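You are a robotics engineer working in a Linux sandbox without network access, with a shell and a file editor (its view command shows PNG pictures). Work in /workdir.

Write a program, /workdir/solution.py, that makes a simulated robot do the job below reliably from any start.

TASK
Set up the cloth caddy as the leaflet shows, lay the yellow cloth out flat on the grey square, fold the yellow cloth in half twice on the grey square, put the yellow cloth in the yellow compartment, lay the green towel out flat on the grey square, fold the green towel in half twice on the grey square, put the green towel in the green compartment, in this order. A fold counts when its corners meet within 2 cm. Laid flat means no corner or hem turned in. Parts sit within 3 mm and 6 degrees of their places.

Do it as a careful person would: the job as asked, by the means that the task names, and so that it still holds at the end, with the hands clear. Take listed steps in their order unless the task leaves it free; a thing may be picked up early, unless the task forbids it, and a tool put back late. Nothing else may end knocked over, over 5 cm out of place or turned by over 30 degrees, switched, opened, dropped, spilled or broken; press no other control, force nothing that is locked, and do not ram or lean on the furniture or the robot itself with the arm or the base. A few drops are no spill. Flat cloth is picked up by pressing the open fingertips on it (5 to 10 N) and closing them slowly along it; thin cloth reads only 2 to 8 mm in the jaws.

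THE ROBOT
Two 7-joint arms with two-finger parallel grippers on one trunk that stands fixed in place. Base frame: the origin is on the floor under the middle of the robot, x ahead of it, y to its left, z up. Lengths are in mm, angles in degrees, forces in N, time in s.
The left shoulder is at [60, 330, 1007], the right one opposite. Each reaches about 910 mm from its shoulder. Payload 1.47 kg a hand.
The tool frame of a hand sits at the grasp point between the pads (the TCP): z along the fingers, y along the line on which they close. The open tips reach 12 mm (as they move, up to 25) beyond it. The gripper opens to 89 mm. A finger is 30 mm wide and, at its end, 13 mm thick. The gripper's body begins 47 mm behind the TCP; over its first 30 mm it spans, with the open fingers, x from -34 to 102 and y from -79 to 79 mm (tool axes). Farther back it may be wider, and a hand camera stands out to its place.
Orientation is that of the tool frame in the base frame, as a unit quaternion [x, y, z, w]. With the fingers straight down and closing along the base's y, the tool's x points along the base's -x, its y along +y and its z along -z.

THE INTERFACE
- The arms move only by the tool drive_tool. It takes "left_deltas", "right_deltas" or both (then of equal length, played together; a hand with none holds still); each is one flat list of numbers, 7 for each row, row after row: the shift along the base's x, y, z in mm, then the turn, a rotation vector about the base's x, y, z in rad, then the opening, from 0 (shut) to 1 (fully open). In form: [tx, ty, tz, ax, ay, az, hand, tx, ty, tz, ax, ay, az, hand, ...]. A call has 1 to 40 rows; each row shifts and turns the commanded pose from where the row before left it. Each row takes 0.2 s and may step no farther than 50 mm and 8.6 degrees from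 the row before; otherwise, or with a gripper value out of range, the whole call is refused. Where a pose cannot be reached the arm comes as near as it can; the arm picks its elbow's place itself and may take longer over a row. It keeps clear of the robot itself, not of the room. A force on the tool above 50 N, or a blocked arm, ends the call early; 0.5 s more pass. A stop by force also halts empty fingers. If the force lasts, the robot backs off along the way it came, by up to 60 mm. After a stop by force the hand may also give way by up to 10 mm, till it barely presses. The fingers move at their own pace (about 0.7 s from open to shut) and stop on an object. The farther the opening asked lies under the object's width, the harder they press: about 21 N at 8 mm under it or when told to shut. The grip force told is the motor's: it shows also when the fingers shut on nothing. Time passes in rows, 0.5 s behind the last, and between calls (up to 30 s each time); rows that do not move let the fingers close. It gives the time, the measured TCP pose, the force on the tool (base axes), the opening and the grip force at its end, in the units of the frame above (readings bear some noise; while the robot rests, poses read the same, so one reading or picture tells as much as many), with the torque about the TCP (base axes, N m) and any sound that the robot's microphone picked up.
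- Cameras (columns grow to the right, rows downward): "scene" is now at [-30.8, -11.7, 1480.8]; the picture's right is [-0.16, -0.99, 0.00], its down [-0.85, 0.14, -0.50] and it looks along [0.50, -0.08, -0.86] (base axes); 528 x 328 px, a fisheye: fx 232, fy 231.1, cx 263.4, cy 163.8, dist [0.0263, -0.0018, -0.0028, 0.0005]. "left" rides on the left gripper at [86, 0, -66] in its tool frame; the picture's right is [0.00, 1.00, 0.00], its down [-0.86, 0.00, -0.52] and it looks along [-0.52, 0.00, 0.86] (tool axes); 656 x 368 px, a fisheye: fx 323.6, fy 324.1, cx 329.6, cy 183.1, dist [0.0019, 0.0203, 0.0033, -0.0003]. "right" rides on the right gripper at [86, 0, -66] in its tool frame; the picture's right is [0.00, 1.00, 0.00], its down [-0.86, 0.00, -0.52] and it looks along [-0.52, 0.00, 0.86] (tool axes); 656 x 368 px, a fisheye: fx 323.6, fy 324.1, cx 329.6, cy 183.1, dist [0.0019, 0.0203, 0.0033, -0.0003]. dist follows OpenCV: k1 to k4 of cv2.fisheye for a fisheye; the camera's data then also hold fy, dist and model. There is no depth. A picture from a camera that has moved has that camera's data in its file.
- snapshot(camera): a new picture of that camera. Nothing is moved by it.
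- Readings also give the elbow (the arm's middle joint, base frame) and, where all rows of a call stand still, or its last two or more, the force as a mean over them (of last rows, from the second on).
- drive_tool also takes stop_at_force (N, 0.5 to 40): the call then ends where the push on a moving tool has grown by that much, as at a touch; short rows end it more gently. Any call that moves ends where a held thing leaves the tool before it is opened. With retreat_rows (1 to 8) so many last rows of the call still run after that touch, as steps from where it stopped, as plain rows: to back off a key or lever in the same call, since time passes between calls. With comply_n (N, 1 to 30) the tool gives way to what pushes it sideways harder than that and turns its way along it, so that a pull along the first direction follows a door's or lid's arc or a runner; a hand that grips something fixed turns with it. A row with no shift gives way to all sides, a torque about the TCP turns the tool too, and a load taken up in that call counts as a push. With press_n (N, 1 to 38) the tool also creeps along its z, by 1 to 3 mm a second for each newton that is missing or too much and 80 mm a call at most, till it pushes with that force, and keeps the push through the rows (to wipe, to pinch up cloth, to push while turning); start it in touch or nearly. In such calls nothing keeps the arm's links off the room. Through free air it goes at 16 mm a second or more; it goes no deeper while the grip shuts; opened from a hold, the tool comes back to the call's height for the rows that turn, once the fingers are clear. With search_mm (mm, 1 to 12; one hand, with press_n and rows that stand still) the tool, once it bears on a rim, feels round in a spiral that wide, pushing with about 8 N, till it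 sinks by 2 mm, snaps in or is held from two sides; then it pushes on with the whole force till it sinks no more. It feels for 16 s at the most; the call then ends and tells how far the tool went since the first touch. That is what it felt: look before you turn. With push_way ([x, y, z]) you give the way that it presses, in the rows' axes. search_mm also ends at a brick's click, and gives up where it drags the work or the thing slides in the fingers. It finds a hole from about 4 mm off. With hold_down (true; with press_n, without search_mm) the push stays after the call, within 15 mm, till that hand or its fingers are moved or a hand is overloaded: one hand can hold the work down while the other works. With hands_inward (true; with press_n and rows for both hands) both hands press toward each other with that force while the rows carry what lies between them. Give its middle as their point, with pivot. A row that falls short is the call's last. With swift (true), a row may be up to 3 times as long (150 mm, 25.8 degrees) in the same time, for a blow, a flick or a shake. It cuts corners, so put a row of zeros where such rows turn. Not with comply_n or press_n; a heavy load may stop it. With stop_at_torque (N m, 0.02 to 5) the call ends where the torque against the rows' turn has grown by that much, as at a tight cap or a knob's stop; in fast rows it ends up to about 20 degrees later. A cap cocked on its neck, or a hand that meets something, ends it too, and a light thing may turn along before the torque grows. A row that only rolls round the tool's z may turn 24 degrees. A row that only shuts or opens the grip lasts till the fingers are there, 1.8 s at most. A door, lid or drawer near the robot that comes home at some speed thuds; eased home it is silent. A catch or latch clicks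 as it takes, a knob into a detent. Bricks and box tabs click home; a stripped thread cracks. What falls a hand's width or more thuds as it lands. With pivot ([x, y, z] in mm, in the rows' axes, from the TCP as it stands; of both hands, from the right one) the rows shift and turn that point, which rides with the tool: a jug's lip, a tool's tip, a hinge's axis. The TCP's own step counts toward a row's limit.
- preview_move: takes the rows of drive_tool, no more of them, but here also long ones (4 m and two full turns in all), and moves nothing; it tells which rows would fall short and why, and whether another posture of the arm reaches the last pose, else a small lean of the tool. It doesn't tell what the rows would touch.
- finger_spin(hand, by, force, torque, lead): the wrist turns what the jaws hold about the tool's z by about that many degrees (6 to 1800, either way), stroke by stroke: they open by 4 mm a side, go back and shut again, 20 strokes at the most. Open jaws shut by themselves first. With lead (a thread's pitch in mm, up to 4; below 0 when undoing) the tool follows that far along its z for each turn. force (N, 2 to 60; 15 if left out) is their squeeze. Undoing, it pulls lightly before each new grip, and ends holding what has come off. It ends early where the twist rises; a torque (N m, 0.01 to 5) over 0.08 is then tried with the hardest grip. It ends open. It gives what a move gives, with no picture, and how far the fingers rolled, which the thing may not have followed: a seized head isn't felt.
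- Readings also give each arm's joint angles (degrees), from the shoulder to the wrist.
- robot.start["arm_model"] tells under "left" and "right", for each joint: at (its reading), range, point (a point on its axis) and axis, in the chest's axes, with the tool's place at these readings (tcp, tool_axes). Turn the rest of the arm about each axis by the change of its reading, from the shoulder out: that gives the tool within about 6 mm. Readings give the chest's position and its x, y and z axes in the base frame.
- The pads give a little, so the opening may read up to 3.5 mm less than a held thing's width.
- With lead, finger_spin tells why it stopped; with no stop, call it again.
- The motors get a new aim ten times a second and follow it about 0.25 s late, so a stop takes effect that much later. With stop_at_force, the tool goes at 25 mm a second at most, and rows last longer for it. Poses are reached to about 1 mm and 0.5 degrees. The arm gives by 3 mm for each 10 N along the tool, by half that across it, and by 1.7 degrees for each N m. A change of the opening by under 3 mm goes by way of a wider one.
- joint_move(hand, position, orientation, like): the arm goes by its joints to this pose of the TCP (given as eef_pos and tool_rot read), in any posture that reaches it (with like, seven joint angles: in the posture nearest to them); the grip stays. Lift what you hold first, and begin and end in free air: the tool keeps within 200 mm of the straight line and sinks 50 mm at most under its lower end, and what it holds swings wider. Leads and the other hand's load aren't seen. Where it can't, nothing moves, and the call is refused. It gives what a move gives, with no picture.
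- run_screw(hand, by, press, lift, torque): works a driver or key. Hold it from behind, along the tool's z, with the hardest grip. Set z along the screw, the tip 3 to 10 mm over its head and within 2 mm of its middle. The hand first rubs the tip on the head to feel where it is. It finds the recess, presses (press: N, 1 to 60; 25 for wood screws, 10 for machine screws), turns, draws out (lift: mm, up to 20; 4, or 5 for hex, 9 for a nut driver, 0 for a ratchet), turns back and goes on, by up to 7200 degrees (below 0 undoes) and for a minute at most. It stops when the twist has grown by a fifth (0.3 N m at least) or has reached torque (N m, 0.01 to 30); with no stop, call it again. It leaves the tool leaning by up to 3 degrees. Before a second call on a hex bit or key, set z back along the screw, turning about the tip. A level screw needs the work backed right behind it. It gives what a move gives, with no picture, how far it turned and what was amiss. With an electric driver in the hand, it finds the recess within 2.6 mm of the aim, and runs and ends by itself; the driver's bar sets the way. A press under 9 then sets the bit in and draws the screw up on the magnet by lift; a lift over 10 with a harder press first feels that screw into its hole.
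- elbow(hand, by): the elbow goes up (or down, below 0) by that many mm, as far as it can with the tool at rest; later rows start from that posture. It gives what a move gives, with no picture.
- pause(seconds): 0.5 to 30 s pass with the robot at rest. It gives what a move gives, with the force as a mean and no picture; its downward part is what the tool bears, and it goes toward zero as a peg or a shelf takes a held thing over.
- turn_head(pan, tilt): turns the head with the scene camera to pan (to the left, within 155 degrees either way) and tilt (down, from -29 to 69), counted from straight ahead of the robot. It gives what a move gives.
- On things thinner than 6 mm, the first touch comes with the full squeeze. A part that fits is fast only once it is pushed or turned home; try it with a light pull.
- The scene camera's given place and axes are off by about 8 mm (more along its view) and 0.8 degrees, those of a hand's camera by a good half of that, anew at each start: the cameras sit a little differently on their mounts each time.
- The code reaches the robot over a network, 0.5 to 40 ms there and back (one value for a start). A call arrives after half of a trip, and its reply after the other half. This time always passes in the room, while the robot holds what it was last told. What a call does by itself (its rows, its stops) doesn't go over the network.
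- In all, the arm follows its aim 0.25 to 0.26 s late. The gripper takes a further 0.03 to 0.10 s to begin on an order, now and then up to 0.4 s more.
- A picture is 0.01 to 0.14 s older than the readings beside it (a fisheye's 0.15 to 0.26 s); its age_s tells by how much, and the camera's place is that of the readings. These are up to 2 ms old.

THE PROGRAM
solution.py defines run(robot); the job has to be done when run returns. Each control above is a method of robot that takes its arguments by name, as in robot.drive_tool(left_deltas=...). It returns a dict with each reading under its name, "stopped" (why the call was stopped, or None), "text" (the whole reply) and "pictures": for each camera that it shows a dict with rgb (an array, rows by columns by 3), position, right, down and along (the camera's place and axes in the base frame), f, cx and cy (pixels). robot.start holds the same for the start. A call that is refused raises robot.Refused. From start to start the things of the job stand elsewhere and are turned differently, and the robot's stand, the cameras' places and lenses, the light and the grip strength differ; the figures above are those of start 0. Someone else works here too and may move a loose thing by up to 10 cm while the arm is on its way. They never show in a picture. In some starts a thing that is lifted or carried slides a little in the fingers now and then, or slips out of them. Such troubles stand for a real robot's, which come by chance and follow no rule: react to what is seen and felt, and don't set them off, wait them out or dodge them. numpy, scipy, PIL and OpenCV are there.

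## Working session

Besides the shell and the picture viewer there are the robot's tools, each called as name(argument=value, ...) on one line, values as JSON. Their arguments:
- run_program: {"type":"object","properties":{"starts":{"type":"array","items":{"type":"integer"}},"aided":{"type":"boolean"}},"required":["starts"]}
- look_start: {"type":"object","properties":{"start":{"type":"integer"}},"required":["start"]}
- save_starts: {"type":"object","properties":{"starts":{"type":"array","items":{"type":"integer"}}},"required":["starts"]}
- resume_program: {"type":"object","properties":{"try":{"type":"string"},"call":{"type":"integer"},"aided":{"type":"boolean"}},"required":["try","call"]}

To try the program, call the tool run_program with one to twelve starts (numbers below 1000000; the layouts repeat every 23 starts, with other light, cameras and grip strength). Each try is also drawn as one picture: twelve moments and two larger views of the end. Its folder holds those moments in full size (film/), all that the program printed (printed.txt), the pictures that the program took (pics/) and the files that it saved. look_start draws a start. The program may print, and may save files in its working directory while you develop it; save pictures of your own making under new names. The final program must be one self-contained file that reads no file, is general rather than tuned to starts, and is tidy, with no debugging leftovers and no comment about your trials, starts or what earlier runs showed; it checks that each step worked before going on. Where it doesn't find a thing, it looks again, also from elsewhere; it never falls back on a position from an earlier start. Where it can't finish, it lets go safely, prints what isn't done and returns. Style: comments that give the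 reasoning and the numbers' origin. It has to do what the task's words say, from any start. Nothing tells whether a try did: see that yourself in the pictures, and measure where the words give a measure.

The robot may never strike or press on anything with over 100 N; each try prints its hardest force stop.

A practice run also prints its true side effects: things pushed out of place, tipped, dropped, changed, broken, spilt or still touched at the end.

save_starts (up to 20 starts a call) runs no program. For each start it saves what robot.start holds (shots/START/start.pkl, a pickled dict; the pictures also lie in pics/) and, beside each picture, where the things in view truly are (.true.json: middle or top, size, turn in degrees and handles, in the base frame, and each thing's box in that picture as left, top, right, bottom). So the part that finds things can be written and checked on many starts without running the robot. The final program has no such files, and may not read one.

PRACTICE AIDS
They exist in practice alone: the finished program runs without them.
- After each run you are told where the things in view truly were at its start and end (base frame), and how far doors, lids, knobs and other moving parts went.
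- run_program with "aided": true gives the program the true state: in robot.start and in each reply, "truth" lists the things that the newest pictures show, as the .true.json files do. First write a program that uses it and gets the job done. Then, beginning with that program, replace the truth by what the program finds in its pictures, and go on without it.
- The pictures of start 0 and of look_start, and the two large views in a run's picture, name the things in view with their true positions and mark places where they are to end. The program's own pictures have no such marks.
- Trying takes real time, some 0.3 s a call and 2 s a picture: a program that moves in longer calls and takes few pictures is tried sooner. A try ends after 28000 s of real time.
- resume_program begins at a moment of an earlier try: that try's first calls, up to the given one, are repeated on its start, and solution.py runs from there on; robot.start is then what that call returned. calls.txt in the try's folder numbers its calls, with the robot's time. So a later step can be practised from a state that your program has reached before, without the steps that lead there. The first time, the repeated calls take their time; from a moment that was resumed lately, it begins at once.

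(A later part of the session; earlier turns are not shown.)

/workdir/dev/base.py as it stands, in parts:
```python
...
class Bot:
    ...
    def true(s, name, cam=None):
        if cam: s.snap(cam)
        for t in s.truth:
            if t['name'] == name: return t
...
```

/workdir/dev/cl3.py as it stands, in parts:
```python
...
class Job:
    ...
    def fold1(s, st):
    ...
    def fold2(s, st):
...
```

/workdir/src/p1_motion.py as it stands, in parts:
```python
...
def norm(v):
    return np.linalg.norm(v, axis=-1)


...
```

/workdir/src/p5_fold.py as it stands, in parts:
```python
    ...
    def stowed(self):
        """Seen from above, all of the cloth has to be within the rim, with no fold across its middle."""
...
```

View /workdir/dev/m.png

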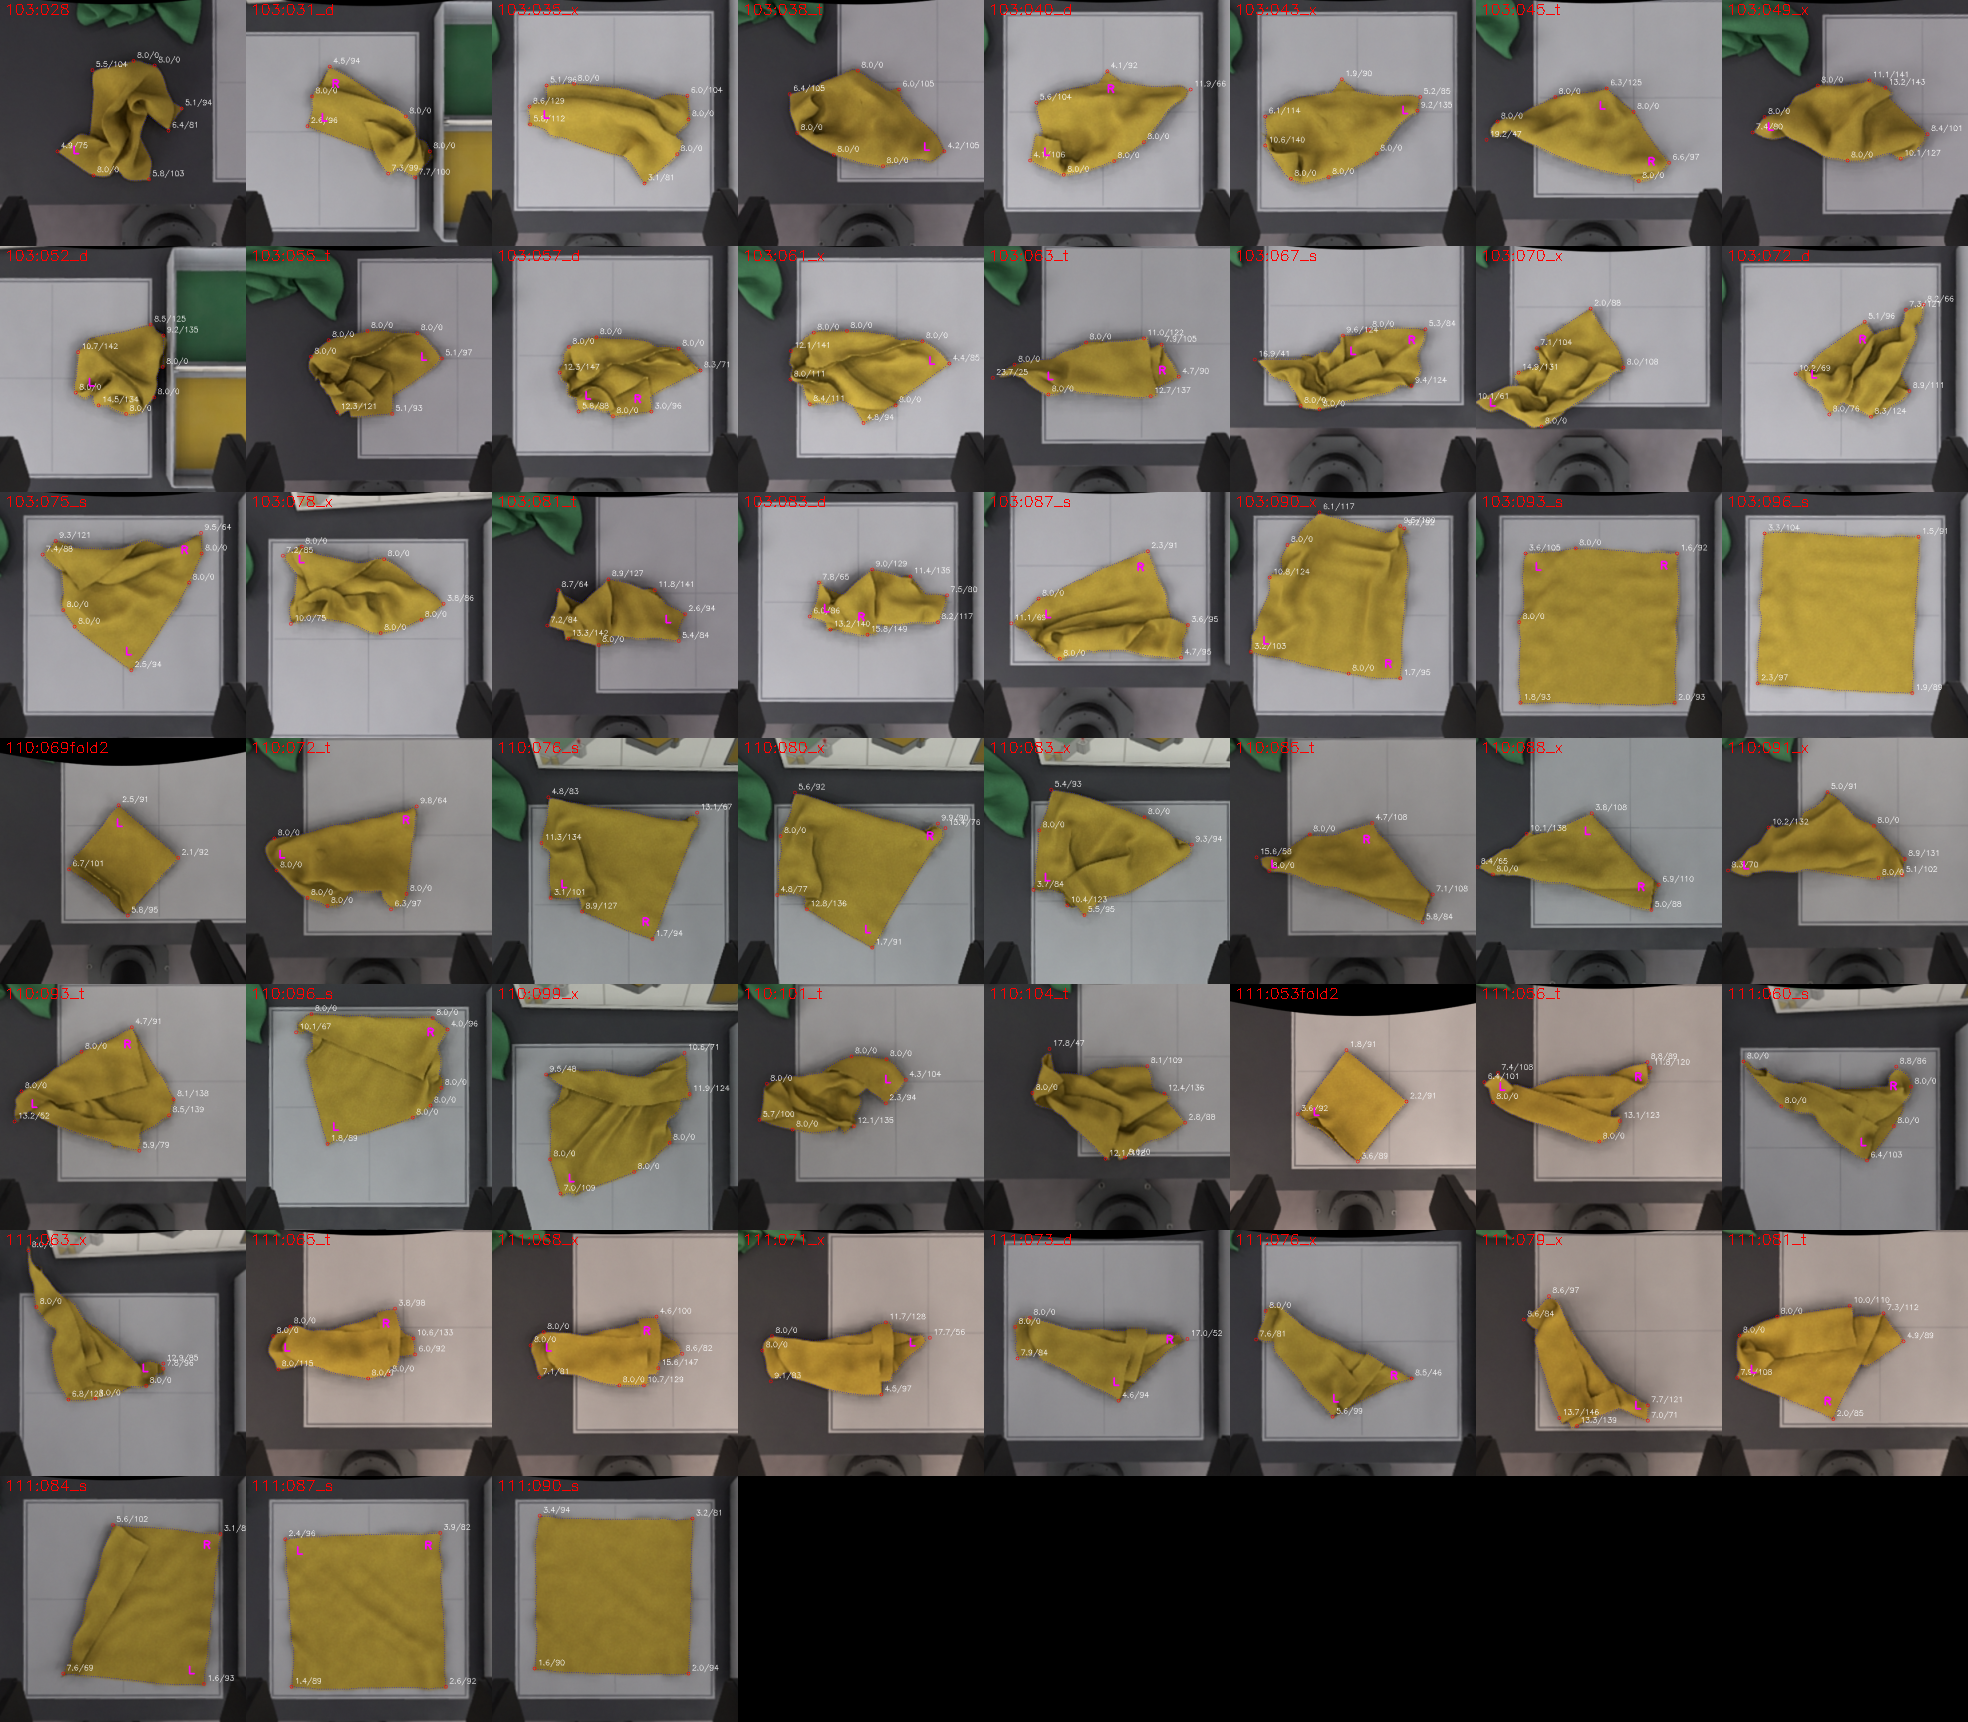

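```bash
cd /workdir; for k in 103 110 111; do echo == $k; awk '/VARIANT/{p=1} p{print}' runs/030_start$k/log.txt | grep -e ^look -e '  pinch' -e stretched -e '  low' -e crowded | sed -E 's/look ([0-9]+[_a-z0-9]*) t [0-9.]+ cover ([0-9.]+).*oblong \[([0-9.]+), ([0-9.]+).*/\n\1:\2 (\3x\4)/; s/  pinch (left|right) ([0-9.]+) z .* open \[[^]]*\] \[([^]]*)\]/\1 \3/; s/  pinch left right.*//' | tr '\n' '|' | sed 's/||/\n/g'; echo; done; python3 - <<'E'
import json,glob
f=sorted(glob.glob('/workdir/shots/*/pics/*scene*.true.json'))[0]
for t in json.load(open(f)) if isinstance(json.load(open(f)),list) else json.load(open(f)).get('things',[]):
    if 'cloth' in t['name'] or 'towel' in t['name']: print(t)
E
ls runs/030_start106 | grep -v -e snap -e top | head -50
```

```text
== 103
|028:0.34 (218.8x167.4)|left 2.4
031_d:0.27 (234.0x110.4)|left 2.3
035_x:0.39 (280.7x160.0)|left 4.1
038_t:0.39 (285.9x151.9)|left 5.6
040_d:0.4 (299.1x148.4)|left 4.1|  crowded 141.33
043_x:0.4 (280.3x151.4)|left 2.7
045_t:0.36 (313.0x140.3)|left 7.7
049_x:0.36 (298.1x139.9)|left 2.4
052_d:0.25 (160.3x150.7)|left 4.4
055_t:0.32 (204.2x167.0)|left 2.8
057_d:0.31 (242.8x137.7)|left 4.1|  crowded 103.37
061_x:0.39 (273.5x158.4)|left 2.7
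063_t:0.28 (309.9x103.4)|left 2.5|right 1.5|  low 207.94|  way -1 stretched 183.5 2.9 1.5
067_s:0.33 (293.5x116.9)|left 2.4
070_x:0.33 (259.0x128.1)|left 3.5
072_d:0.3 (246.5x150.3)|left 4.3|right 2.7|  low 225.57|  way 1 stretched 213.42 4.0 3.4
075_s:0.5 (275.3x228.7)|left 2.2
078_x:0.36 (283.6x133.5)|left 5.0
081_t:0.24 (237.7x113.7)|left 4.2
083_d:0.23 (237.0x110.7)|left 5.1|right 3.5|  low 207.45|  way -1 stretched 202.3 5.1 3.5
087_s:0.47 (271.9x198.0)|left 3.2|right 2.3|  low 168.65|  way 1 stretched 147.3 2.5 2.3
090_x:0.79 (269.8x268.8)|left 2.6|right 2.3|  way -1 stretched 184.11 2.6 2.3
093_s:0.96 (278.4x272.2)|left 2.4|right 2.2|  way 1 stretched 184.01 2.4 2.2
096_s:0.97 (275.1x274.9)
|098fold1:0.49 (275.7x136.4)
103fold2:0.25 (138.8x137.8)
113:0.36 (231.4x181.9)|
== 110
|027:0.35 (240.1x143.6)|left 1.7
029_d:0.4 (259.7x164.5)|left 0.0|left 0.0|left 0.4
033_x:0.41 (263.0x169.6)|left 2.5
035_t:0.47 (361.4x165.2)|left 2.4|  crowded 116.83
038_x:0.44 (342.3x157.5)|left 4.5|right 2.6|  low 204.62|  way -1 stretched 189.28 3.6 2.6
042_s:0.64 (251.0x223.5)|left 2.7
045_x:0.64 (273.9x215.3)|left 2.5|right 2.8|  low 181.15|  way 1 stretched 183.65 2.3 2.4
048_s:0.97 (276.6x275.6)
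|050fold1:0.49 (276.8x137.5)
053fold1:0.45 (262.4x140.4)|left 3.1|right 2.2|  low 183.88|  way 1 stretched 185.11 3.1 2.6
056_s:0.98 (276.4x275.9)|left 2.5|right 2.7|  way -1 stretched 184.3 2.7 2.7
059_s:0.97 (275.0x274.8)
062_k:0.98 (275.9x273.6)
|064fold1:0.5 (277.8x138.5)
069fold2:0.25 (141.5x140.2)|left 2.3
072_t:0.41 (273.1x163.8)|left 3.1|right 11.0|  low 225.05|  way 1 stretched 218.23 3.6 11.2
076_s:0.59 (258.9x229.9)|left 0.0|left 2.0|  crowded 147.66
080_x:0.62 (260.7x242.2)|left 2.3|  crowded 143.01
083_x:0.49 (263.6x197.7)|left 1.5
085_t:0.33 (303.5x135.5)|left 10.4|  crowded 145.63
088_x:0.34 (310.6x141.5)|left 3.5|  crowded 131.98
091_x:0.34 (304.6x148.3)|left 2.7
093_t:0.45 (256.6x197.8)|left 3.6|right 3.2|  low 200.75|  way 1 stretched 199.62 3.2 3.9
096_s:0.58 (253.0x227.8)|left 2.3|right 2.6|  low 276.14
099_x:0.54 (258.4x220.0)|left 2.6
101_t:0.29 (262.7x124.2)|left 4.2
104_t:0.37 (265.7x169.4)|
== 111
|027:0.36 (237.6x157.9)|left 2.8
029_d:0.46 (227.4x226.2)|left 3.3|right 2.2|  low 206.26|  way -1 stretched 198.01 3.3 2.2
033_s:0.85 (270.6x264.0)|left 2.4|right 2.8|  way 1 stretched 205.6 2.4 2.8
036_s:0.91 (272.9x270.5)|left 2.4|  crowded 145.46
040_x:0.94 (275.5x272.4)|left 3.3|right 4.6|  way -1 stretched 184.42 3.5 2.4
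043_s:0.97 (274.5x274.2)
046_k:0.97 (275.0x274.2)
|048fold1:0.49 (277.3x137.9)
053fold2:0.25 (141.3x138.4)|left 2.1
056_t:0.29 (292.1x131.6)|left 3.4|right 1.9|  low 227.87|  way 1 stretched 215.91 3.4 1.9
060_s:0.28 (281.9x167.4)|left 4.6
063_x:0.3 (318.3x152.4)|left 2.6
065_t:0.26 (254.9x113.8)|left 7.2|  crowded 148.76
068_x:0.28 (259.1x117.1)|left 4.1|  crowded 138.2
071_x:0.3 (285.8x124.2)|left 12.4
073_d:0.3 (294.9x129.0)|left 6.1
076_x:0.28 (277.9x125.9)|left 7.5
079_x:0.27 (274.5x134.4)|left 2.8
081_t:0.47 (267.3x203.8)|left 1.7|right 2.3|  low 198.59|  way -1 stretched 200.4 1.7 2.3
084_s:0.78 (273.4x246.3)|left 3.2|right 3.5|  way -1 stretched 184.4 3.2 3.5
087_s:0.95 (274.5x272.5)|left 3.0|right 4.6|  way 1 stretched 184.91 3.2 2.3
090_s:0.97 (274.3x273.6)
|092fold1:0.49 (277.7x138.2)
097fold2:0.25 (141.5x138.4)
107:0.35 (220.4x179.4)|
{'name': 'yellow cloth', 'centre': [539.0, 218.0, 762.0], 'corners': [[549.0, 131.0, 765.0], [663.0, 237.0, 742.0], [463.0, 291.0, 741.0], [427.0, 206.0, 741.0]], 'top_z': 807.0, 'box': [161, 117, 201, 165]}
{'name': 'green towel', 'centre': [786.0, 354.0, 759.0], 'corners': [[826.0, 240.0, 750.0], [895.0, 410.0, 743.0], [755.0, 453.0, 755.0], [755.0, 224.0, 746.0]], 'top_z': 797.0, 'box': [134, 91, 182, 118]}
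calls.txt
film
film.png
log.txt
peek043scoop.png
peek044over.png
peek045open.png
peek047corner.png
peek050scoop.png
peek051hang.png
peek052hangscene.png
peek053laid.png
peek055stowed.png
peek065scoop.png
peek066over.png
peek067open.png
peek069corner.png
peek072scoop.png
peek073hang.png
peek074hangscene.png
peek075laid.png
peek077stowed.png
pics
printed.txt
solution.py
```

```bash
cd /workdir; ls runs/030_start106/pics | head -8; ls runs/030_start106/film | head -30; grep -rl corners runs/030_start106 | head; cat runs/030_start106/printed.txt | head; tail -3 runs/030_start106/log.txt; ls runs | sed 's/_start.*//' | uniq -c | tail -12; python3 - <<'E'
import pickle,glob
for run in ('029','028','027','026'):
    fs=sorted(glob.glob(f'/workdir/runs/{run}_start*/snap_*.pkl'))
    n=0
    for f in fs[::15]:
        d=pickle.load(open(f,'rb'))
        t=[v for k,v in d['truth'].items() if 'cloth' in k and 'caddy' not in k or 'towel' in k]
        if t and n<2: print(f,t); n+=1
    print(run,len(fs))
E
```

```text
000_left.json
000_left.png
000_right.json
000_right.png
000_scene.json
000_scene.png
003_scene.json
003_scene.png
00_0s.png
01_29s.png
02_60s.png
03_94s.png
04_135s.png
05_171s.png
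06_228s.png
07_284s.png
08_401s.png
09_531s.png
10_594s.png
11_615s.png
runs/030_start106/solution.py
The caddy is set up, and both cloths lie folded in their compartments.
STEP green 4 True 613.1
END 614.9
[]
      6 020
      2 021
     12 022
     12 023
     12 024
     12 025
     12 026
     12 027
     12 028
     12 029
     12 030
     10 999
/workdir/runs/029_start0/snap_001_scene.pkl [{'name': 'yellow cloth', 'centre': [539.0, 218.0, 762.0], 'corners': [[549.0, 131.0, 765.0], [663.0, 237.0, 742.0], [463.0, 291.0, 741.0], [427.0, 206.0, 741.0]], 'top_z': 807.0}, {'name': 'green towel', 'centre': [786.0, 354.0, 759.0], 'corners': [[826.0, 240.0, 750.0], [895.0, 410.0, 743.0], [755.0, 453.0, 755.0], [755.0, 224.0, 746.0]], 'top_z': 797.0}]
/workdir/runs/029_start0/snap_016_left.pkl [{'name': 'yellow cloth', 'centre': [539.0, 218.0, 762.0], 'corners': [[549.0, 131.0, 765.0], [663.0, 237.0, 742.0], [463.0, 291.0, 741.0], [427.0, 206.0, 741.0]], 'top_z': 807.0}, {'name': 'green towel', 'centre': [786.0, 354.0, 759.0], 'corners': [[826.0, 240.0, 750.0], [895.0, 410.0, 743.0], [755.0, 453.0, 755.0], [755.0, 224.0, 746.0]], 'top_z': 797.0}]
029 839
/workdir/runs/028_start12/snap_001_scene.pkl [{'name': 'yellow cloth', 'centre': [517.0, 226.0, 758.0], 'corners': [[606.0, 164.0, 761.0], [636.0, 289.0, 742.0], [438.0, 305.0, 741.0], [422.0, 157.0, 741.0]], 'top_z': 791.0}, {'name': 'green towel', 'centre': [783.0, 243.0, 757.0], 'corners': [[768.0, 124.0, 747.0], [914.0, 243.0, 743.0], [786.0, 352.0, 753.0], [693.0, 139.0, 743.0]], 'top_z': 798.0}]
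/workdir/runs/028_start12/snap_016_right.pkl [{'name': 'yellow cloth', 'centre': [517.0, 226.0, 758.0], 'corners': [[606.0, 164.0, 761.0], [636.0, 289.0, 742.0], [438.0, 305.0, 741.0], [422.0, 157.0, 741.0]], 'top_z': 791.0}, {'name': 'green towel', 'centre': [783.0, 243.0, 757.0], 'corners': [[768.0, 124.0, 747.0], [914.0, 243.0, 743.0], [786.0, 352.0, 753.0], [693.0, 139.0, 743.0]], 'top_z': 798.0}]
028 1075
/workdir/runs/027_start0/snap_001_scene.pkl [{'name': 'yellow cloth', 'centre': [539.0, 218.0, 762.0], 'corners': [[549.0, 131.0, 765.0], [663.0, 237.0, 742.0], [463.0, 291.0, 741.0], [427.0, 206.0, 741.0]], 'top_z': 807.0}, {'name': 'green towel', 'centre': [786.0, 354.0, 759.0], 'corners': [[826.0, 240.0, 750.0], [895.0, 410.0, 743.0], [755.0, 453.0, 755.0], [755.0, 224.0, 746.0]], 'top_z': 797.0}]
/workdir/runs/027_start0/snap_016_left.pkl [{'name': 'yellow cloth', 'centre': [539.0, 218.0, 762.0], 'corners': [[549.0, 131.0, 765.0], [663.0, 237.0, 742.0], [463.0, 291.0, 741.0], [427.0, 206.0, 741.0]], 'top_z': 807.0}, {'name': 'green towel', 'centre': [786.0, 354.0, 759.0], 'corners': [[826.0, 240.0, 750.0], [895.0, 410.0, 743.0], [755.0, 453.0, 755.0], [755.0, 224.0, 746.0]], 'top_z': 797.0}]
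027 659
/workdir/runs/026_start0/snap_001_scene.pkl [{'name': 'yellow cloth', 'centre': [539.0, 218.0, 762.0], 'corners': [[549.0, 131.0, 765.0], [663.0, 237.0, 742.0], [463.0, 291.0, 741.0], [427.0, 206.0, 741.0]], 'top_z': 807.0}, {'name': 'green towel', 'centre': [786.0, 354.0, 759.0], 'corners': [[826.0, 240.0, 750.0], [895.0, 410.0, 743.0], [755.0, 453.0, 755.0], [755.0, 224.0, 746.0]], 'top_z': 797.0}]
/workdir/runs/026_start0/snap_016_left.pkl [{'name': 'yellow cloth', 'centre': [539.0, 218.0, 762.0], 'corners': [[549.0, 131.0, 765.0], [663.0, 237.0, 742.0], [463.0, 291.0, 741.0], [427.0, 206.0, 741.0]], 'top_z': 807.0}, {'name': 'green towel', 'centre': [786.0, 354.0, 759.0], 'corners': [[826.0, 240.0, 750.0], [895.0, 410.0, 743.0], [755.0, 453.0, 755.0], [755.0, 224.0, 746.0]], 'top_z': 797.0}]
026 743
```

```bash
cd /workdir; python3 - <<'E'
import pickle,glob,re,numpy as np,itertools
for d0 in sorted(glob.glob('/workdir/runs/029_start*')):
    for f in sorted(glob.glob(d0+'/peek*stowed.png')+glob.glob(d0+'/top*fold2.png')+glob.glob(d0+'/top*fold1.png'),key=lambda f:re.findall(r'(\d{3})[a-z]',f.split('/')[-1])[0]):
        n=re.findall(r'(\d{3})[a-z]',f.split('/')[-1])[0]
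        s=glob.glob(d0+f'/snap_{n}_*.pkl')[0]
        d=pickle.load(open(s,'rb'))
        print(f.split('runs/')[1],[(k,v.get('corners'),v.get('top_z')) for k,v in d['truth'].items() if k in('yellow cloth','green towel')][-1:])
E
```

```text
029_start0/top024fold1.png [('green towel', [[826.0, 240.0, 750.0], [895.0, 410.0, 743.0], [755.0, 453.0, 755.0], [755.0, 224.0, 746.0]], 797.0)]
029_start0/top027fold1.png [('green towel', [[826.0, 240.0, 750.0], [895.0, 410.0, 743.0], [755.0, 453.0, 755.0], [755.0, 224.0, 746.0]], 797.0)]
029_start0/top029fold1.png [('green towel', [[826.0, 240.0, 750.0], [895.0, 410.0, 743.0], [755.0, 453.0, 755.0], [755.0, 224.0, 746.0]], 797.0)]
029_start0/top051fold1.png [('green towel', [[826.0, 240.0, 750.0], [895.0, 410.0, 743.0], [755.0, 453.0, 755.0], [755.0, 224.0, 746.0]], 797.0)]
029_start0/top054fold1.png [('green towel', [[826.0, 240.0, 750.0], [895.0, 410.0, 743.0], [755.0, 453.0, 755.0], [755.0, 224.0, 746.0]], 797.0)]
029_start0/top056fold1.png [('green towel', [[826.0, 240.0, 750.0], [895.0, 410.0, 743.0], [755.0, 453.0, 755.0], [755.0, 224.0, 746.0]], 797.0)]
029_start10/top022fold1.png [('green towel', [[795.0, 129.0, 744.0], [919.0, 268.0, 743.0], [777.0, 357.0, 752.0], [719.0, 128.0, 743.0]], 799.0)]
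029_start10/top025fold1.png [('green towel', [[795.0, 129.0, 744.0], [919.0, 268.0, 743.0], [777.0, 357.0, 752.0], [719.0, 128.0, 743.0]], 799.0)]
029_start10/top027fold1.png [('green towel', [[795.0, 129.0, 744.0], [919.0, 268.0, 743.0], [777.0, 357.0, 752.0], [719.0, 128.0, 743.0]], 799.0)]
029_start11/top047fold1.png [('green towel', [[746.0, 95.0, 750.0], [877.0, 226.0, 743.0], [761.0, 318.0, 755.0], [672.0, 107.0, 746.0]], 798.0)]
029_start11/top050fold1.png [('green towel', [[746.0, 95.0, 750.0], [877.0, 226.0, 743.0], [761.0, 318.0, 755.0], [672.0, 107.0, 746.0]], 798.0)]
029_start11/top052fold1.png [('green towel', [[746.0, 95.0, 750.0], [877.0, 226.0, 743.0], [761.0, 318.0, 755.0], [672.0, 107.0, 746.0]], 798.0)]
029_start13/top026fold1.png [('green towel', [[718.0, 78.0, 749.0], [850.0, 206.0, 743.0], [717.0, 304.0, 756.0], [638.0, 95.0, 743.0]], 799.0)]
029_start13/top029fold1.png [('green towel', [[718.0, 78.0, 749.0], [850.0, 206.0, 743.0], [717.0, 304.0, 756.0], [638.0, 95.0, 743.0]], 799.0)]
029_start13/top031fold1.png [('green towel', [[718.0, 78.0, 749.0], [850.0, 206.0, 743.0], [717.0, 304.0, 756.0], [638.0, 95.0, 743.0]], 799.0)]
029_start13/top052fold1.png [('green towel', [[717.0, 80.0, 749.0], [851.0, 207.0, 743.0], [717.0, 304.0, 756.0], [636.0, 99.0, 743.0]], 799.0)]
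029_start13/top055fold1.png [('green towel', [[717.0, 80.0, 749.0], [851.0, 207.0, 743.0], [717.0, 304.0, 756.0], [636.0, 99.0, 743.0]], 799.0)]
029_start13/top057fold1.png [('green towel', [[717.0, 80.0, 749.0], [851.0, 207.0, 743.0], [717.0, 304.0, 756.0], [636.0, 99.0, 743.0]], 799.0)]
029_start2/top025fold1.png [('green towel', [[774.0, 146.0, 745.0], [920.0, 263.0, 743.0], [792.0, 373.0, 753.0], [700.0, 158.0, 744.0]], 798.0)]
029_start2/top028fold1.png [('green towel', [[774.0, 146.0, 745.0], [920.0, 263.0, 743.0], [792.0, 373.0, 753.0], [700.0, 158.0, 744.0]], 798.0)]
029_start2/top030fold1.png [('green towel', [[774.0, 146.0, 745.0], [920.0, 263.0, 743.0], [792.0, 373.0, 753.0], [700.0, 158.0, 744.0]], 798.0)]
029_start2/top044fold1.png [('green towel', [[774.0, 146.0, 745.0], [920.0, 263.0, 743.0], [792.0, 373.0, 753.0], [700.0, 158.0, 744.0]], 798.0)]
029_start2/top047fold1.png [('green towel', [[774.0, 146.0, 745.0], [920.0, 263.0, 743.0], [792.0, 373.0, 753.0], [700.0, 158.0, 744.0]], 798.0)]
029_start2/top049fold1.png [('green towel', [[774.0, 146.0, 745.0], [920.0, 263.0, 743.0], [792.0, 373.0, 753.0], [700.0, 158.0, 744.0]], 798.0)]
029_start3/top023fold1.png [('green towel', [[758.0, 135.0, 752.0], [892.0, 273.0, 743.0], [767.0, 358.0, 753.0], [703.0, 142.0, 748.0]], 794.0)]
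029_start3/top026fold1.png [('green towel', [[758.0, 135.0, 752.0], [892.0, 273.0, 743.0], [767.0, 358.0, 753.0], [703.0, 142.0, 748.0]], 794.0)]
029_start3/top028fold1.png [('green towel', [[758.0, 135.0, 752.0], [892.0, 273.0, 743.0], [767.0, 358.0, 753.0], [703.0, 142.0, 748.0]], 794.0)]
029_start3/top042fold1.png [('green towel', [[758.0, 135.0, 752.0], [892.0, 273.0, 743.0], [767.0, 358.0, 753.0], [703.0, 142.0, 748.0]], 794.0)]
029_start3/top045fold1.png [('green towel', [[758.0, 135.0, 752.0], [892.0, 273.0, 743.0], [767.0, 358.0, 753.0], [703.0, 142.0, 748.0]], 794.0)]
029_start3/top047fold1.png [('green towel', [[758.0, 135.0, 752.0], [892.0, 273.0, 743.0], [767.0, 358.0, 753.0], [703.0, 142.0, 748.0]], 794.0)]
029_start3/top071fold1.png [('green towel', [[758.0, 135.0, 752.0], [892.0, 273.0, 743.0], [767.0, 358.0, 753.0], [703.0, 142.0, 748.0]], 794.0)]
029_start3/top074fold1.png [('green towel', [[758.0, 135.0, 752.0], [892.0, 273.0, 743.0], [767.0, 358.0, 753.0], [703.0, 142.0, 748.0]], 794.0)]
029_start3/top076fold1.png [('green towel', [[758.0, 135.0, 752.0], [892.0, 273.0, 743.0], [767.0, 358.0, 753.0], [703.0, 142.0, 748.0]], 794.0)]
029_start4/top026fold1.png [('green towel', [[721.0, 151.0, 747.0], [809.0, 162.0, 755.0], [907.0, 291.0, 743.0], [721.0, 352.0, 747.0]], 796.0)]
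029_start4/top029fold1.png [('green towel', [[721.0, 151.0, 747.0], [809.0, 162.0, 755.0], [907.0, 291.0, 743.0], [721.0, 352.0, 747.0]], 796.0)]
029_start4/top031fold1.png [('green towel', [[721.0, 151.0, 747.0], [809.0, 162.0, 755.0], [907.0, 291.0, 743.0], [721.0, 352.0, 747.0]], 796.0)]
029_start4/top048fold1.png [('green towel', [[721.0, 151.0, 747.0], [809.0, 162.0, 755.0], [907.0, 291.0, 743.0], [721.0, 352.0, 747.0]], 796.0)]
029_start4/top051fold1.png [('green towel', [[721.0, 151.0, 747.0], [809.0, 162.0, 755.0], [907.0, 291.0, 743.0], [721.0, 352.0, 747.0]], 796.0)]
029_start4/top053fold1.png [('green towel', [[721.0, 151.0, 747.0], [809.0, 162.0, 755.0], [907.0, 291.0, 743.0], [721.0, 352.0, 747.0]], 796.0)]
029_start6/top025fold1.png [('green towel', [[788.0, 84.0, 749.0], [919.0, 218.0, 743.0], [779.0, 310.0, 754.0], [713.0, 95.0, 746.0]], 798.0)]
029_start6/top028fold1.png [('green towel', [[788.0, 84.0, 749.0], [919.0, 218.0, 743.0], [779.0, 310.0, 754.0], [713.0, 95.0, 746.0]], 798.0)]
029_start6/top030fold1.png [('green towel', [[788.0, 84.0, 749.0], [919.0, 218.0, 743.0], [779.0, 310.0, 754.0], [713.0, 95.0, 746.0]], 798.0)]
029_start7/top026fold1.png [('green towel', [[780.0, 167.0, 744.0], [899.0, 307.0, 743.0], [748.0, 386.0, 757.0], [697.0, 164.0, 743.0]], 798.0)]
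029_start7/top029fold1.png [('green towel', [[780.0, 167.0, 744.0], [899.0, 307.0, 743.0], [748.0, 386.0, 757.0], [697.0, 164.0, 743.0]], 798.0)]
029_start7/top031fold1.png [('green towel', [[780.0, 167.0, 744.0], [899.0, 307.0, 743.0], [748.0, 386.0, 757.0], [697.0, 164.0, 743.0]], 798.0)]
029_start7/top057fold1.png [('green towel', [[780.0, 167.0, 744.0], [899.0, 307.0, 743.0], [748.0, 386.0, 757.0], [697.0, 164.0, 743.0]], 798.0)]
029_start7/top060fold1.png [('green towel', [[780.0, 167.0, 744.0], [899.0, 307.0, 743.0], [748.0, 386.0, 757.0], [697.0, 164.0, 743.0]], 798.0)]
029_start7/top062fold1.png [('green towel', [[780.0, 167.0, 744.0], [899.0, 307.0, 743.0], [748.0, 386.0, 757.0], [697.0, 164.0, 743.0]], 798.0)]
029_start8/top025fold1.png [('green towel', [[816.0, 169.0, 753.0], [883.0, 336.0, 743.0], [746.0, 385.0, 756.0], [750.0, 157.0, 745.0]], 794.0)]
029_start8/top028fold1.png [('green towel', [[816.0, 169.0, 753.0], [883.0, 336.0, 743.0], [746.0, 385.0, 756.0], [750.0, 157.0, 745.0]], 794.0)]
029_start8/top030fold1.png [('green towel', [[816.0, 169.0, 753.0], [883.0, 336.0, 743.0], [746.0, 385.0, 756.0], [750.0, 157.0, 745.0]], 794.0)]
029_start8/top043fold1.png [('green towel', [[816.0, 169.0, 753.0], [883.0, 336.0, 743.0], [746.0, 385.0, 756.0], [750.0, 157.0, 745.0]], 794.0)]
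029_start8/top046fold1.png [('green towel', [[816.0, 169.0, 753.0], [883.0, 336.0, 743.0], [746.0, 385.0, 756.0], [750.0, 157.0, 745.0]], 794.0)]
029_start8/top048fold1.png [('green towel', [[816.0, 169.0, 753.0], [883.0, 336.0, 743.0], [746.0, 385.0, 756.0], [750.0, 157.0, 745.0]], 794.0)]
029_start9/top030fold1.png [('green towel', [[816.0, 159.0, 754.0], [924.0, 306.0, 743.0], [795.0, 383.0, 754.0], [747.0, 162.0, 747.0]], 796.0)]
029_start9/top033fold1.png [('green towel', [[816.0, 159.0, 754.0], [924.0, 306.0, 743.0], [795.0, 383.0, 754.0], [747.0, 162.0, 747.0]], 796.0)]
029_start9/top035fold1.png [('green towel', [[816.0, 159.0, 754.0], [924.0, 306.0, 743.0], [795.0, 383.0, 754.0], [747.0, 162.0, 747.0]], 796.0)]
```

```bash
cd /workdir; cat > dev/tc2.py <<'E'
import pickle,glob,re,numpy as np,itertools,sys
# true corners at each fold / stow picture of an aided run
for run in sys.argv[1:]:
  for d0 in sorted(glob.glob(f'/workdir/runs/{run}_start*')):
    for f in sorted(glob.glob(d0+'/peek*stowed.png')+glob.glob(d0+'/top*fold2.png'),key=lambda f:re.findall(r'(\d{3})[a-z]',f.split('/')[-1])[0]):
        n=re.findall(r'(\d{3})[a-z]',f.split('/')[-1])[0]
        d=pickle.load(open(glob.glob(d0+f'/snap_{n}_*.pkl')[0],'rb'))
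        out=[]
        for k,v in d['truth'].items():
            if k in('yellow cloth','green towel') and 'corners' in v:
                c=np.array(v['corners']); m=max(np.linalg.norm((a-b)[:2]) for a,b in itertools.combinations(c,2))
                if m<90: out.append((k[0],round(m,1),(c-c[np.argmin(c[:,2])]*[1,1,0]-[0,0,740]).astype(int).tolist()))
        print(f.split('runs/')[1],out)
E
python3 dev/tc2.py 029 028 | head -70
```

```text
028_start12/top110fold2.png []
028_start13/top039fold2.png []
028_start13/peek047stowed.png []
028_start13/top050fold2.png []
028_start14/top047fold2.png []
028_start14/top051fold2.png []
028_start14/peek058stowed.png []
028_start14/top078fold2.png []
028_start16/top048fold2.png []
028_start16/top052fold2.png []
028_start16/top055fold2.png []
028_start16/peek062stowed.png []
028_start18/top039fold2.png []
028_start18/top043fold2.png []
028_start18/top046fold2.png []
028_start18/top049fold2.png []
028_start18/top052fold2.png []
028_start18/top055fold2.png []
028_start18/top058fold2.png []
028_start18/top061fold2.png []
028_start18/top064fold2.png []
028_start18/top067fold2.png []
028_start18/top070fold2.png []
028_start18/top073fold2.png []
028_start18/top076fold2.png []
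028_start19/top068fold2.png []
028_start19/top073fold2.png []
028_start19/top076fold2.png []
028_start19/top079fold2.png []
028_start19/top082fold2.png []
028_start19/top085fold2.png []
028_start19/top088fold2.png []
028_start19/top091fold2.png []
028_start19/top094fold2.png []
028_start19/top097fold2.png []
028_start19/top100fold2.png []
028_start19/top103fold2.png []
028_start19/top106fold2.png []
028_start21/top042fold2.png []
028_start21/peek050stowed.png []
028_start51/top053fold2.png []
028_start51/top083fold2.png []
028_start51/peek091stowed.png []
028_start52/top052fold2.png []
028_start52/top056fold2.png []
028_start52/top059fold2.png []
028_start52/top062fold2.png []
028_start52/top065fold2.png []
028_start52/top068fold2.png []
028_start52/top071fold2.png []
028_start52/top074fold2.png []
028_start52/top077fold2.png []
028_start52/top080fold2.png []
028_start52/top083fold2.png []
028_start52/top086fold2.png []
028_start52/top089fold2.png []
028_start53/top047fold2.png []
028_start53/top079fold2.png []
```

```bash
cd /workdir; python3 - <<'E'
import pickle,glob
for f in ['028_start13/snap_039','028_start13/snap_047','028_start13/snap_036','028_start13/snap_030']:
    d=pickle.load(open(glob.glob('/workdir/runs/'+f+'*.pkl')[0],'rb'))
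    print(f,[v for k,v in d['truth'].items() if k in('yellow cloth','green towel')])
E
cat dev/tc.py | head -30; ls runs/028_start13/pics | tail; 
```

```text
028_start13/snap_039 [{'name': 'yellow cloth', 'centre': [540.0, 15.0, 744.0], 'corners': [[545.0, -83.0, 756.0], [637.0, 18.0, 753.0], [529.0, 111.0, 744.0], [443.0, 6.0, 747.0]], 'top_z': 758.0}, {'name': 'green towel', 'centre': [725.0, 201.0, 758.0], 'corners': [[718.0, 80.0, 749.0], [851.0, 207.0, 743.0], [717.0, 304.0, 756.0], [637.0, 97.0, 743.0]], 'top_z': 799.0}]
028_start13/snap_047 [{'name': 'yellow cloth', 'centre': [540.0, -303.0, 766.0], 'corners': [[548.0, -390.0, 760.0], [610.0, -224.0, 777.0], [559.0, -206.0, 749.0], [464.0, -412.0, 762.0]], 'top_z': 803.0}, {'name': 'green towel', 'centre': [725.0, 201.0, 758.0], 'corners': [[718.0, 80.0, 749.0], [851.0, 207.0, 743.0], [717.0, 304.0, 756.0], [637.0, 97.0, 743.0]], 'top_z': 799.0}]
028_start13/snap_036 [{'name': 'yellow cloth', 'centre': [597.0, -33.0, 743.0], 'corners': [[661.0, -159.0, 768.0], [730.0, -74.0, 759.0], [534.0, 104.0, 742.0], [446.0, -3.0, 741.0]], 'top_z': 769.0}, {'name': 'green towel', 'centre': [725.0, 201.0, 758.0], 'corners': [[718.0, 80.0, 749.0], [851.0, 207.0, 743.0], [717.0, 304.0, 756.0], [637.0, 97.0, 743.0]], 'top_z': 799.0}]
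028_start13/snap_030 [{'name': 'yellow cloth', 'centre': [568.0, -63.0, 751.0], 'corners': [[513.0, -166.0, 747.0], [636.0, -178.0, 741.0], [641.0, 56.0, 742.0], [502.0, 55.0, 758.0]], 'top_z': 782.0}, {'name': 'green towel', 'centre': [725.0, 200.0, 759.0], 'corners': [[719.0, 78.0, 749.0], [850.0, 206.0, 743.0], [717.0, 304.0, 756.0], [644.0, 91.0, 744.0]], 'top_z': 799.0}]
import sys,glob,pickle,numpy as np
for k in sys.argv[2:]:
    for f in sorted(glob.glob(f'/workdir/runs/{sys.argv[1]}_start{k}/snap_*top.pkl')):
        d=pickle.load(open(f,'rb'))
        for t in d.get('truth',[]):
            if 'corners' in t and abs(t['centre'][1])<450 : print(k,f[-11:-8],t['name'][:1],np.array(t['corners']).astype(int).tolist(),t['top_z'])
506_right.json
506_right.png
510_right.json
510_right.png
512_right.json
512_right.png
516_right.json
516_right.png
519_scene.json
519_scene.png
```

```bash
cd /workdir; grep -h TRIAL runs/029_start*/log.txt | grep -v unreach | awk '{print $3,$4,$5,$6,"share",$8,"off",$10,"open",$12,$13,"left",$15,"bare",$17}' | sort -k11,11n | awk '{printf "%s | ", $0; if(NR%2==0) print ""}'
```

```text
hemA0 46 9 3.2 share -0.6 off -1.5 open 2.1 2.1 left 1841 bare 553 | near2 50 16 2.2 share -0.16 off -0.43 open 3.1 2.3 left 2008 bare 461 | 
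hemB1 60 9 2.2 share 0.44 off -1.63 open 4.7 2.8 left 2119 bare 370 | hemA1 46 16 2.2 share 0.49 off -2.83 open 4.3 2.9 left 34 bare 2471 | 
hemB1 54 9 3.2 share -0.41 off -1.97 open 3.0 3.0 left 773 bare 1689 | hemB0 50 9 3.2 share -0.27 off -1.59 open 3.1 3.1 left 1283 bare 1204 | 
hemB0 60 16 3.2 share 0.27 off -3.9 open 7.9 3.3 left 1238 bare 1192 | near0 50 16 2.2 share -0.14 off -0.67 open 7.9 3.5 left 961 bare 1510 | 
near1 54 16 2.2 share -0.22 off -0.81 open 7.7 3.5 left 300 bare 2199 | hemA2 46 16 3.2 share 0.33 off -2.18 open 6.0 3.6 left 235 bare 2262 | 
hemB1 60 9 2.2 share 0.35 off -2.16 open 3.6 3.6 left 1481 bare 981 | near1 60 16 2.2 share -0.21 off -1.08 open 10.8 3.6 left 296 bare 2201 | 
near1 60 16 3.2 share 0.19 off -0.59 open 3.6 3.6 left 0 bare 2519 | near1 46 9 3.2 share -0.86 off -0.2 open 3.9 3.7 left 1117 bare 1330 | 
hemB0 50 9 2.2 share 0.18 off -2.75 open 3.8 3.8 left 1589 bare 872 | hemB1 60 9 3.2 share -0.41 off -0.56 open 3.8 3.8 left 260 bare 2240 | 
hemB1 60 9 3.2 share -0.53 off -2.77 open 3.8 3.8 left 840 bare 1634 | hemA0 50 16 2.2 share 0.68 off -2.48 open 7.7 3.9 left 858 bare 1301 | 
hemA1 54 9 2.2 share -0.09 off -1.01 open 3.9 3.9 left 520 bare 1953 | hemB0 46 16 2.2 share 0.54 off -2.42 open 4.0 4.0 left 857 bare 1596 | 
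hemB0 60 9 2.2 share 0.18 off -3.29 open 3.7 4.0 left 451 bare 2012 | hemB0 60 9 3.2 share -0.33 off -1.57 open 4.7 4.1 left 33 bare 2472 | 
near0 50 9 2.2 share -0.43 off -1.75 open 4.3 4.3 left 171 bare 2328 | hemB0 54 9 3.2 share -0.2 off -2.25 open 4.6 4.5 left 1428 bare 1041 | 
near0 60 16 3.2 share -0.31 off -2.52 open 7.1 4.7 left 0 bare 2519 | hemA0 54 9 2.2 share 0.23 off -0.52 open 4.9 4.9 left 277 bare 2216 | 
hemB1 54 16 3.2 share 0.42 off -2.6 open 8.2 4.9 left 744 bare 1724 | near0 50 9 3.2 share -0.61 off -0.8 open 4.9 4.9 left 500 bare 1968 | 
far0 60 16 2.2 share 0.32 off -2.9 open 11.0 5.1 left 40 bare 2474 | near0 46 16 2.2 share 0.45 off 0.12 open 6.9 5.2 left 1712 bare 750 | 
near0 54 9 3.2 share -0.69 off -1.95 open 5.3 5.3 left 0 bare 2521 | far1 50 9 2.2 share -0.27 off -0.8 open 8.6 5.4 left 657 bare 1820 | 
far0 54 16 2.2 share 0.27 off -2.08 open 6.9 5.8 left 213 bare 2276 | hemA0 54 16 2.2 share 0.56 off -5.08 open 8.1 5.9 left 67 bare 2430 | 
far1 46 9 2.2 share 0.13 off -1.22 open 6.8 6.0 left 681 bare 1787 | hemA0 54 9 2.2 share 0.27 off -1.51 open 8.4 6.0 left 589 bare 1886 | 
hemB0 54 16 3.2 share 0.13 off -2.97 open 7.9 6.0 left 0 bare 2518 | far0 50 16 3.2 share -0.01 off -3.27 open 6.8 6.1 left 63 bare 2438 | 
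far1 46 16 2.2 share 0.21 off -1.23 open 7.6 6.1 left 241 bare 2253 | far1 46 16 3.2 share -0.31 off -3.77 open 8.6 6.1 left 80 bare 2423 | 
near0 50 9 2.2 share -0.19 off -0.52 open 7.3 6.1 left 523 bare 1955 | far2 46 9 2.2 share 0.08 off -0.21 open 7.5 6.2 left 1071 bare 1388 | 
far0 50 16 3.2 share 0.16 off -3.79 open 6.6 6.3 left 86 bare 2416 | hemB0 46 9 2.2 share 0.36 off -3.34 open 6.9 6.3 left 1000 bare 1462 | 
far0 46 9 3.2 share -0.53 off -1.91 open 6.9 6.4 left 1074 bare 1376 | far0 50 16 3.2 share 0.08 off -1.95 open 8.5 6.4 left 0 bare 2519 | 
hemA1 50 9 2.2 share 0.38 off 0.3 open 6.5 6.5 left 677 bare 1805 | near0 50 16 3.2 share -0.5 off -2.46 open 7.5 6.5 left 0 bare 2519 | 
near0 60 9 3.2 share -0.82 off 0.99 open 6.5 6.5 left 0 bare 2520 | hemA0 50 16 3.2 share 0.38 off -4.03 open 6.6 6.6 left 315 bare 2177 | 
hemA0 50 9 3.2 share -0.5 off -2.16 open 7.3 6.6 left 29 bare 2482 | near0 54 9 3.2 share -0.76 off -0.53 open 6.6 6.6 left 248 bare 2253 | 
far1 50 16 2.2 share 0.14 off -2.21 open 7.5 6.7 left 122 bare 2374 | hemA0 50 16 2.2 share 0.55 off 0.14 open 6.8 6.7 left 670 bare 1806 | 
near1 54 9 2.2 share -0.26 off -0.9 open 7.0 6.7 left 295 bare 2195 | hemA1 46 16 3.2 share 0.29 off -3.65 open 7.6 6.8 left 313 bare 2175 | 
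hemA1 50 16 3.2 share 0.33 off -4.65 open 8.6 6.8 left 135 bare 2366 | far0 54 9 2.2 share -0.11 off -1.26 open 7.6 6.9 left 0 bare 2520 | 
far1 46 16 2.2 share 0.24 off -2.31 open 7.5 6.9 left 102 bare 2394 | hemA0 50 16 2.2 share 0.45 off -3.01 open 7.7 6.9 left 311 bare 2180 | 
hemB0 46 16 2.2 share 0.14 off -2.96 open 11.3 7.0 left 895 bare 1580 | near1 46 9 2.2 share -0.48 off 0.34 open 7.1 7.1 left 512 bare 1970 | 
far0 46 9 3.2 share -0.42 off -1.44 open 7.2 7.2 left 146 bare 2348 | far0 46 16 2.2 share 0.19 off -1.38 open 7.4 7.4 left 278 bare 2208 | 
far1 50 9 3.2 share -0.47 off -1.28 open 7.7 7.7 left 3 bare 2513 | far0 60 9 2.2 share 0.04 off 0.35 open 9.6 8.3 left 0 bare 2522 | 
hemA1 46 9 3.2 share -0.09 off -1.46 open 9.3 8.8 left 542 bare 1930 | far0 60 16 2.2 share 0.23 off -0.75 open 11.6 10.7 left 623 bare 1846 | 
hemA0 60 16 2.2 share 0.61 off -1.35 open 13.3 12.0 left 778 bare 1668 | hemA0 60 9 2.2 share 0.08 off -1.93 open 12.7 12.0 left 980 bare 1412 | 
near1 60 9 2.2 share -0.27 off -0.86 open 12.1 12.1 left 0 bare 2520 | near0 60 16 3.2 share -0.16 off -0.14 open 12.8 12.4 left 368 bare 2123 | 
hemA1 60 16 3.2 share 0.45 off -2.38 open 12.9 12.6 left 618 bare 1783 | hemB1 46 9 3.2 share -0.25 off -1.26 open 12.8 12.8 left 1458 bare 974 | 
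hemB0 50 9 2.2 share 0.18 off -1.43 open 13.3 13.3 left 172 bare 2309 | hemB2 60 9 2.2 share 0.4 off -1.66 open 14.3 14.3 left 308 bare 2178 | 
```

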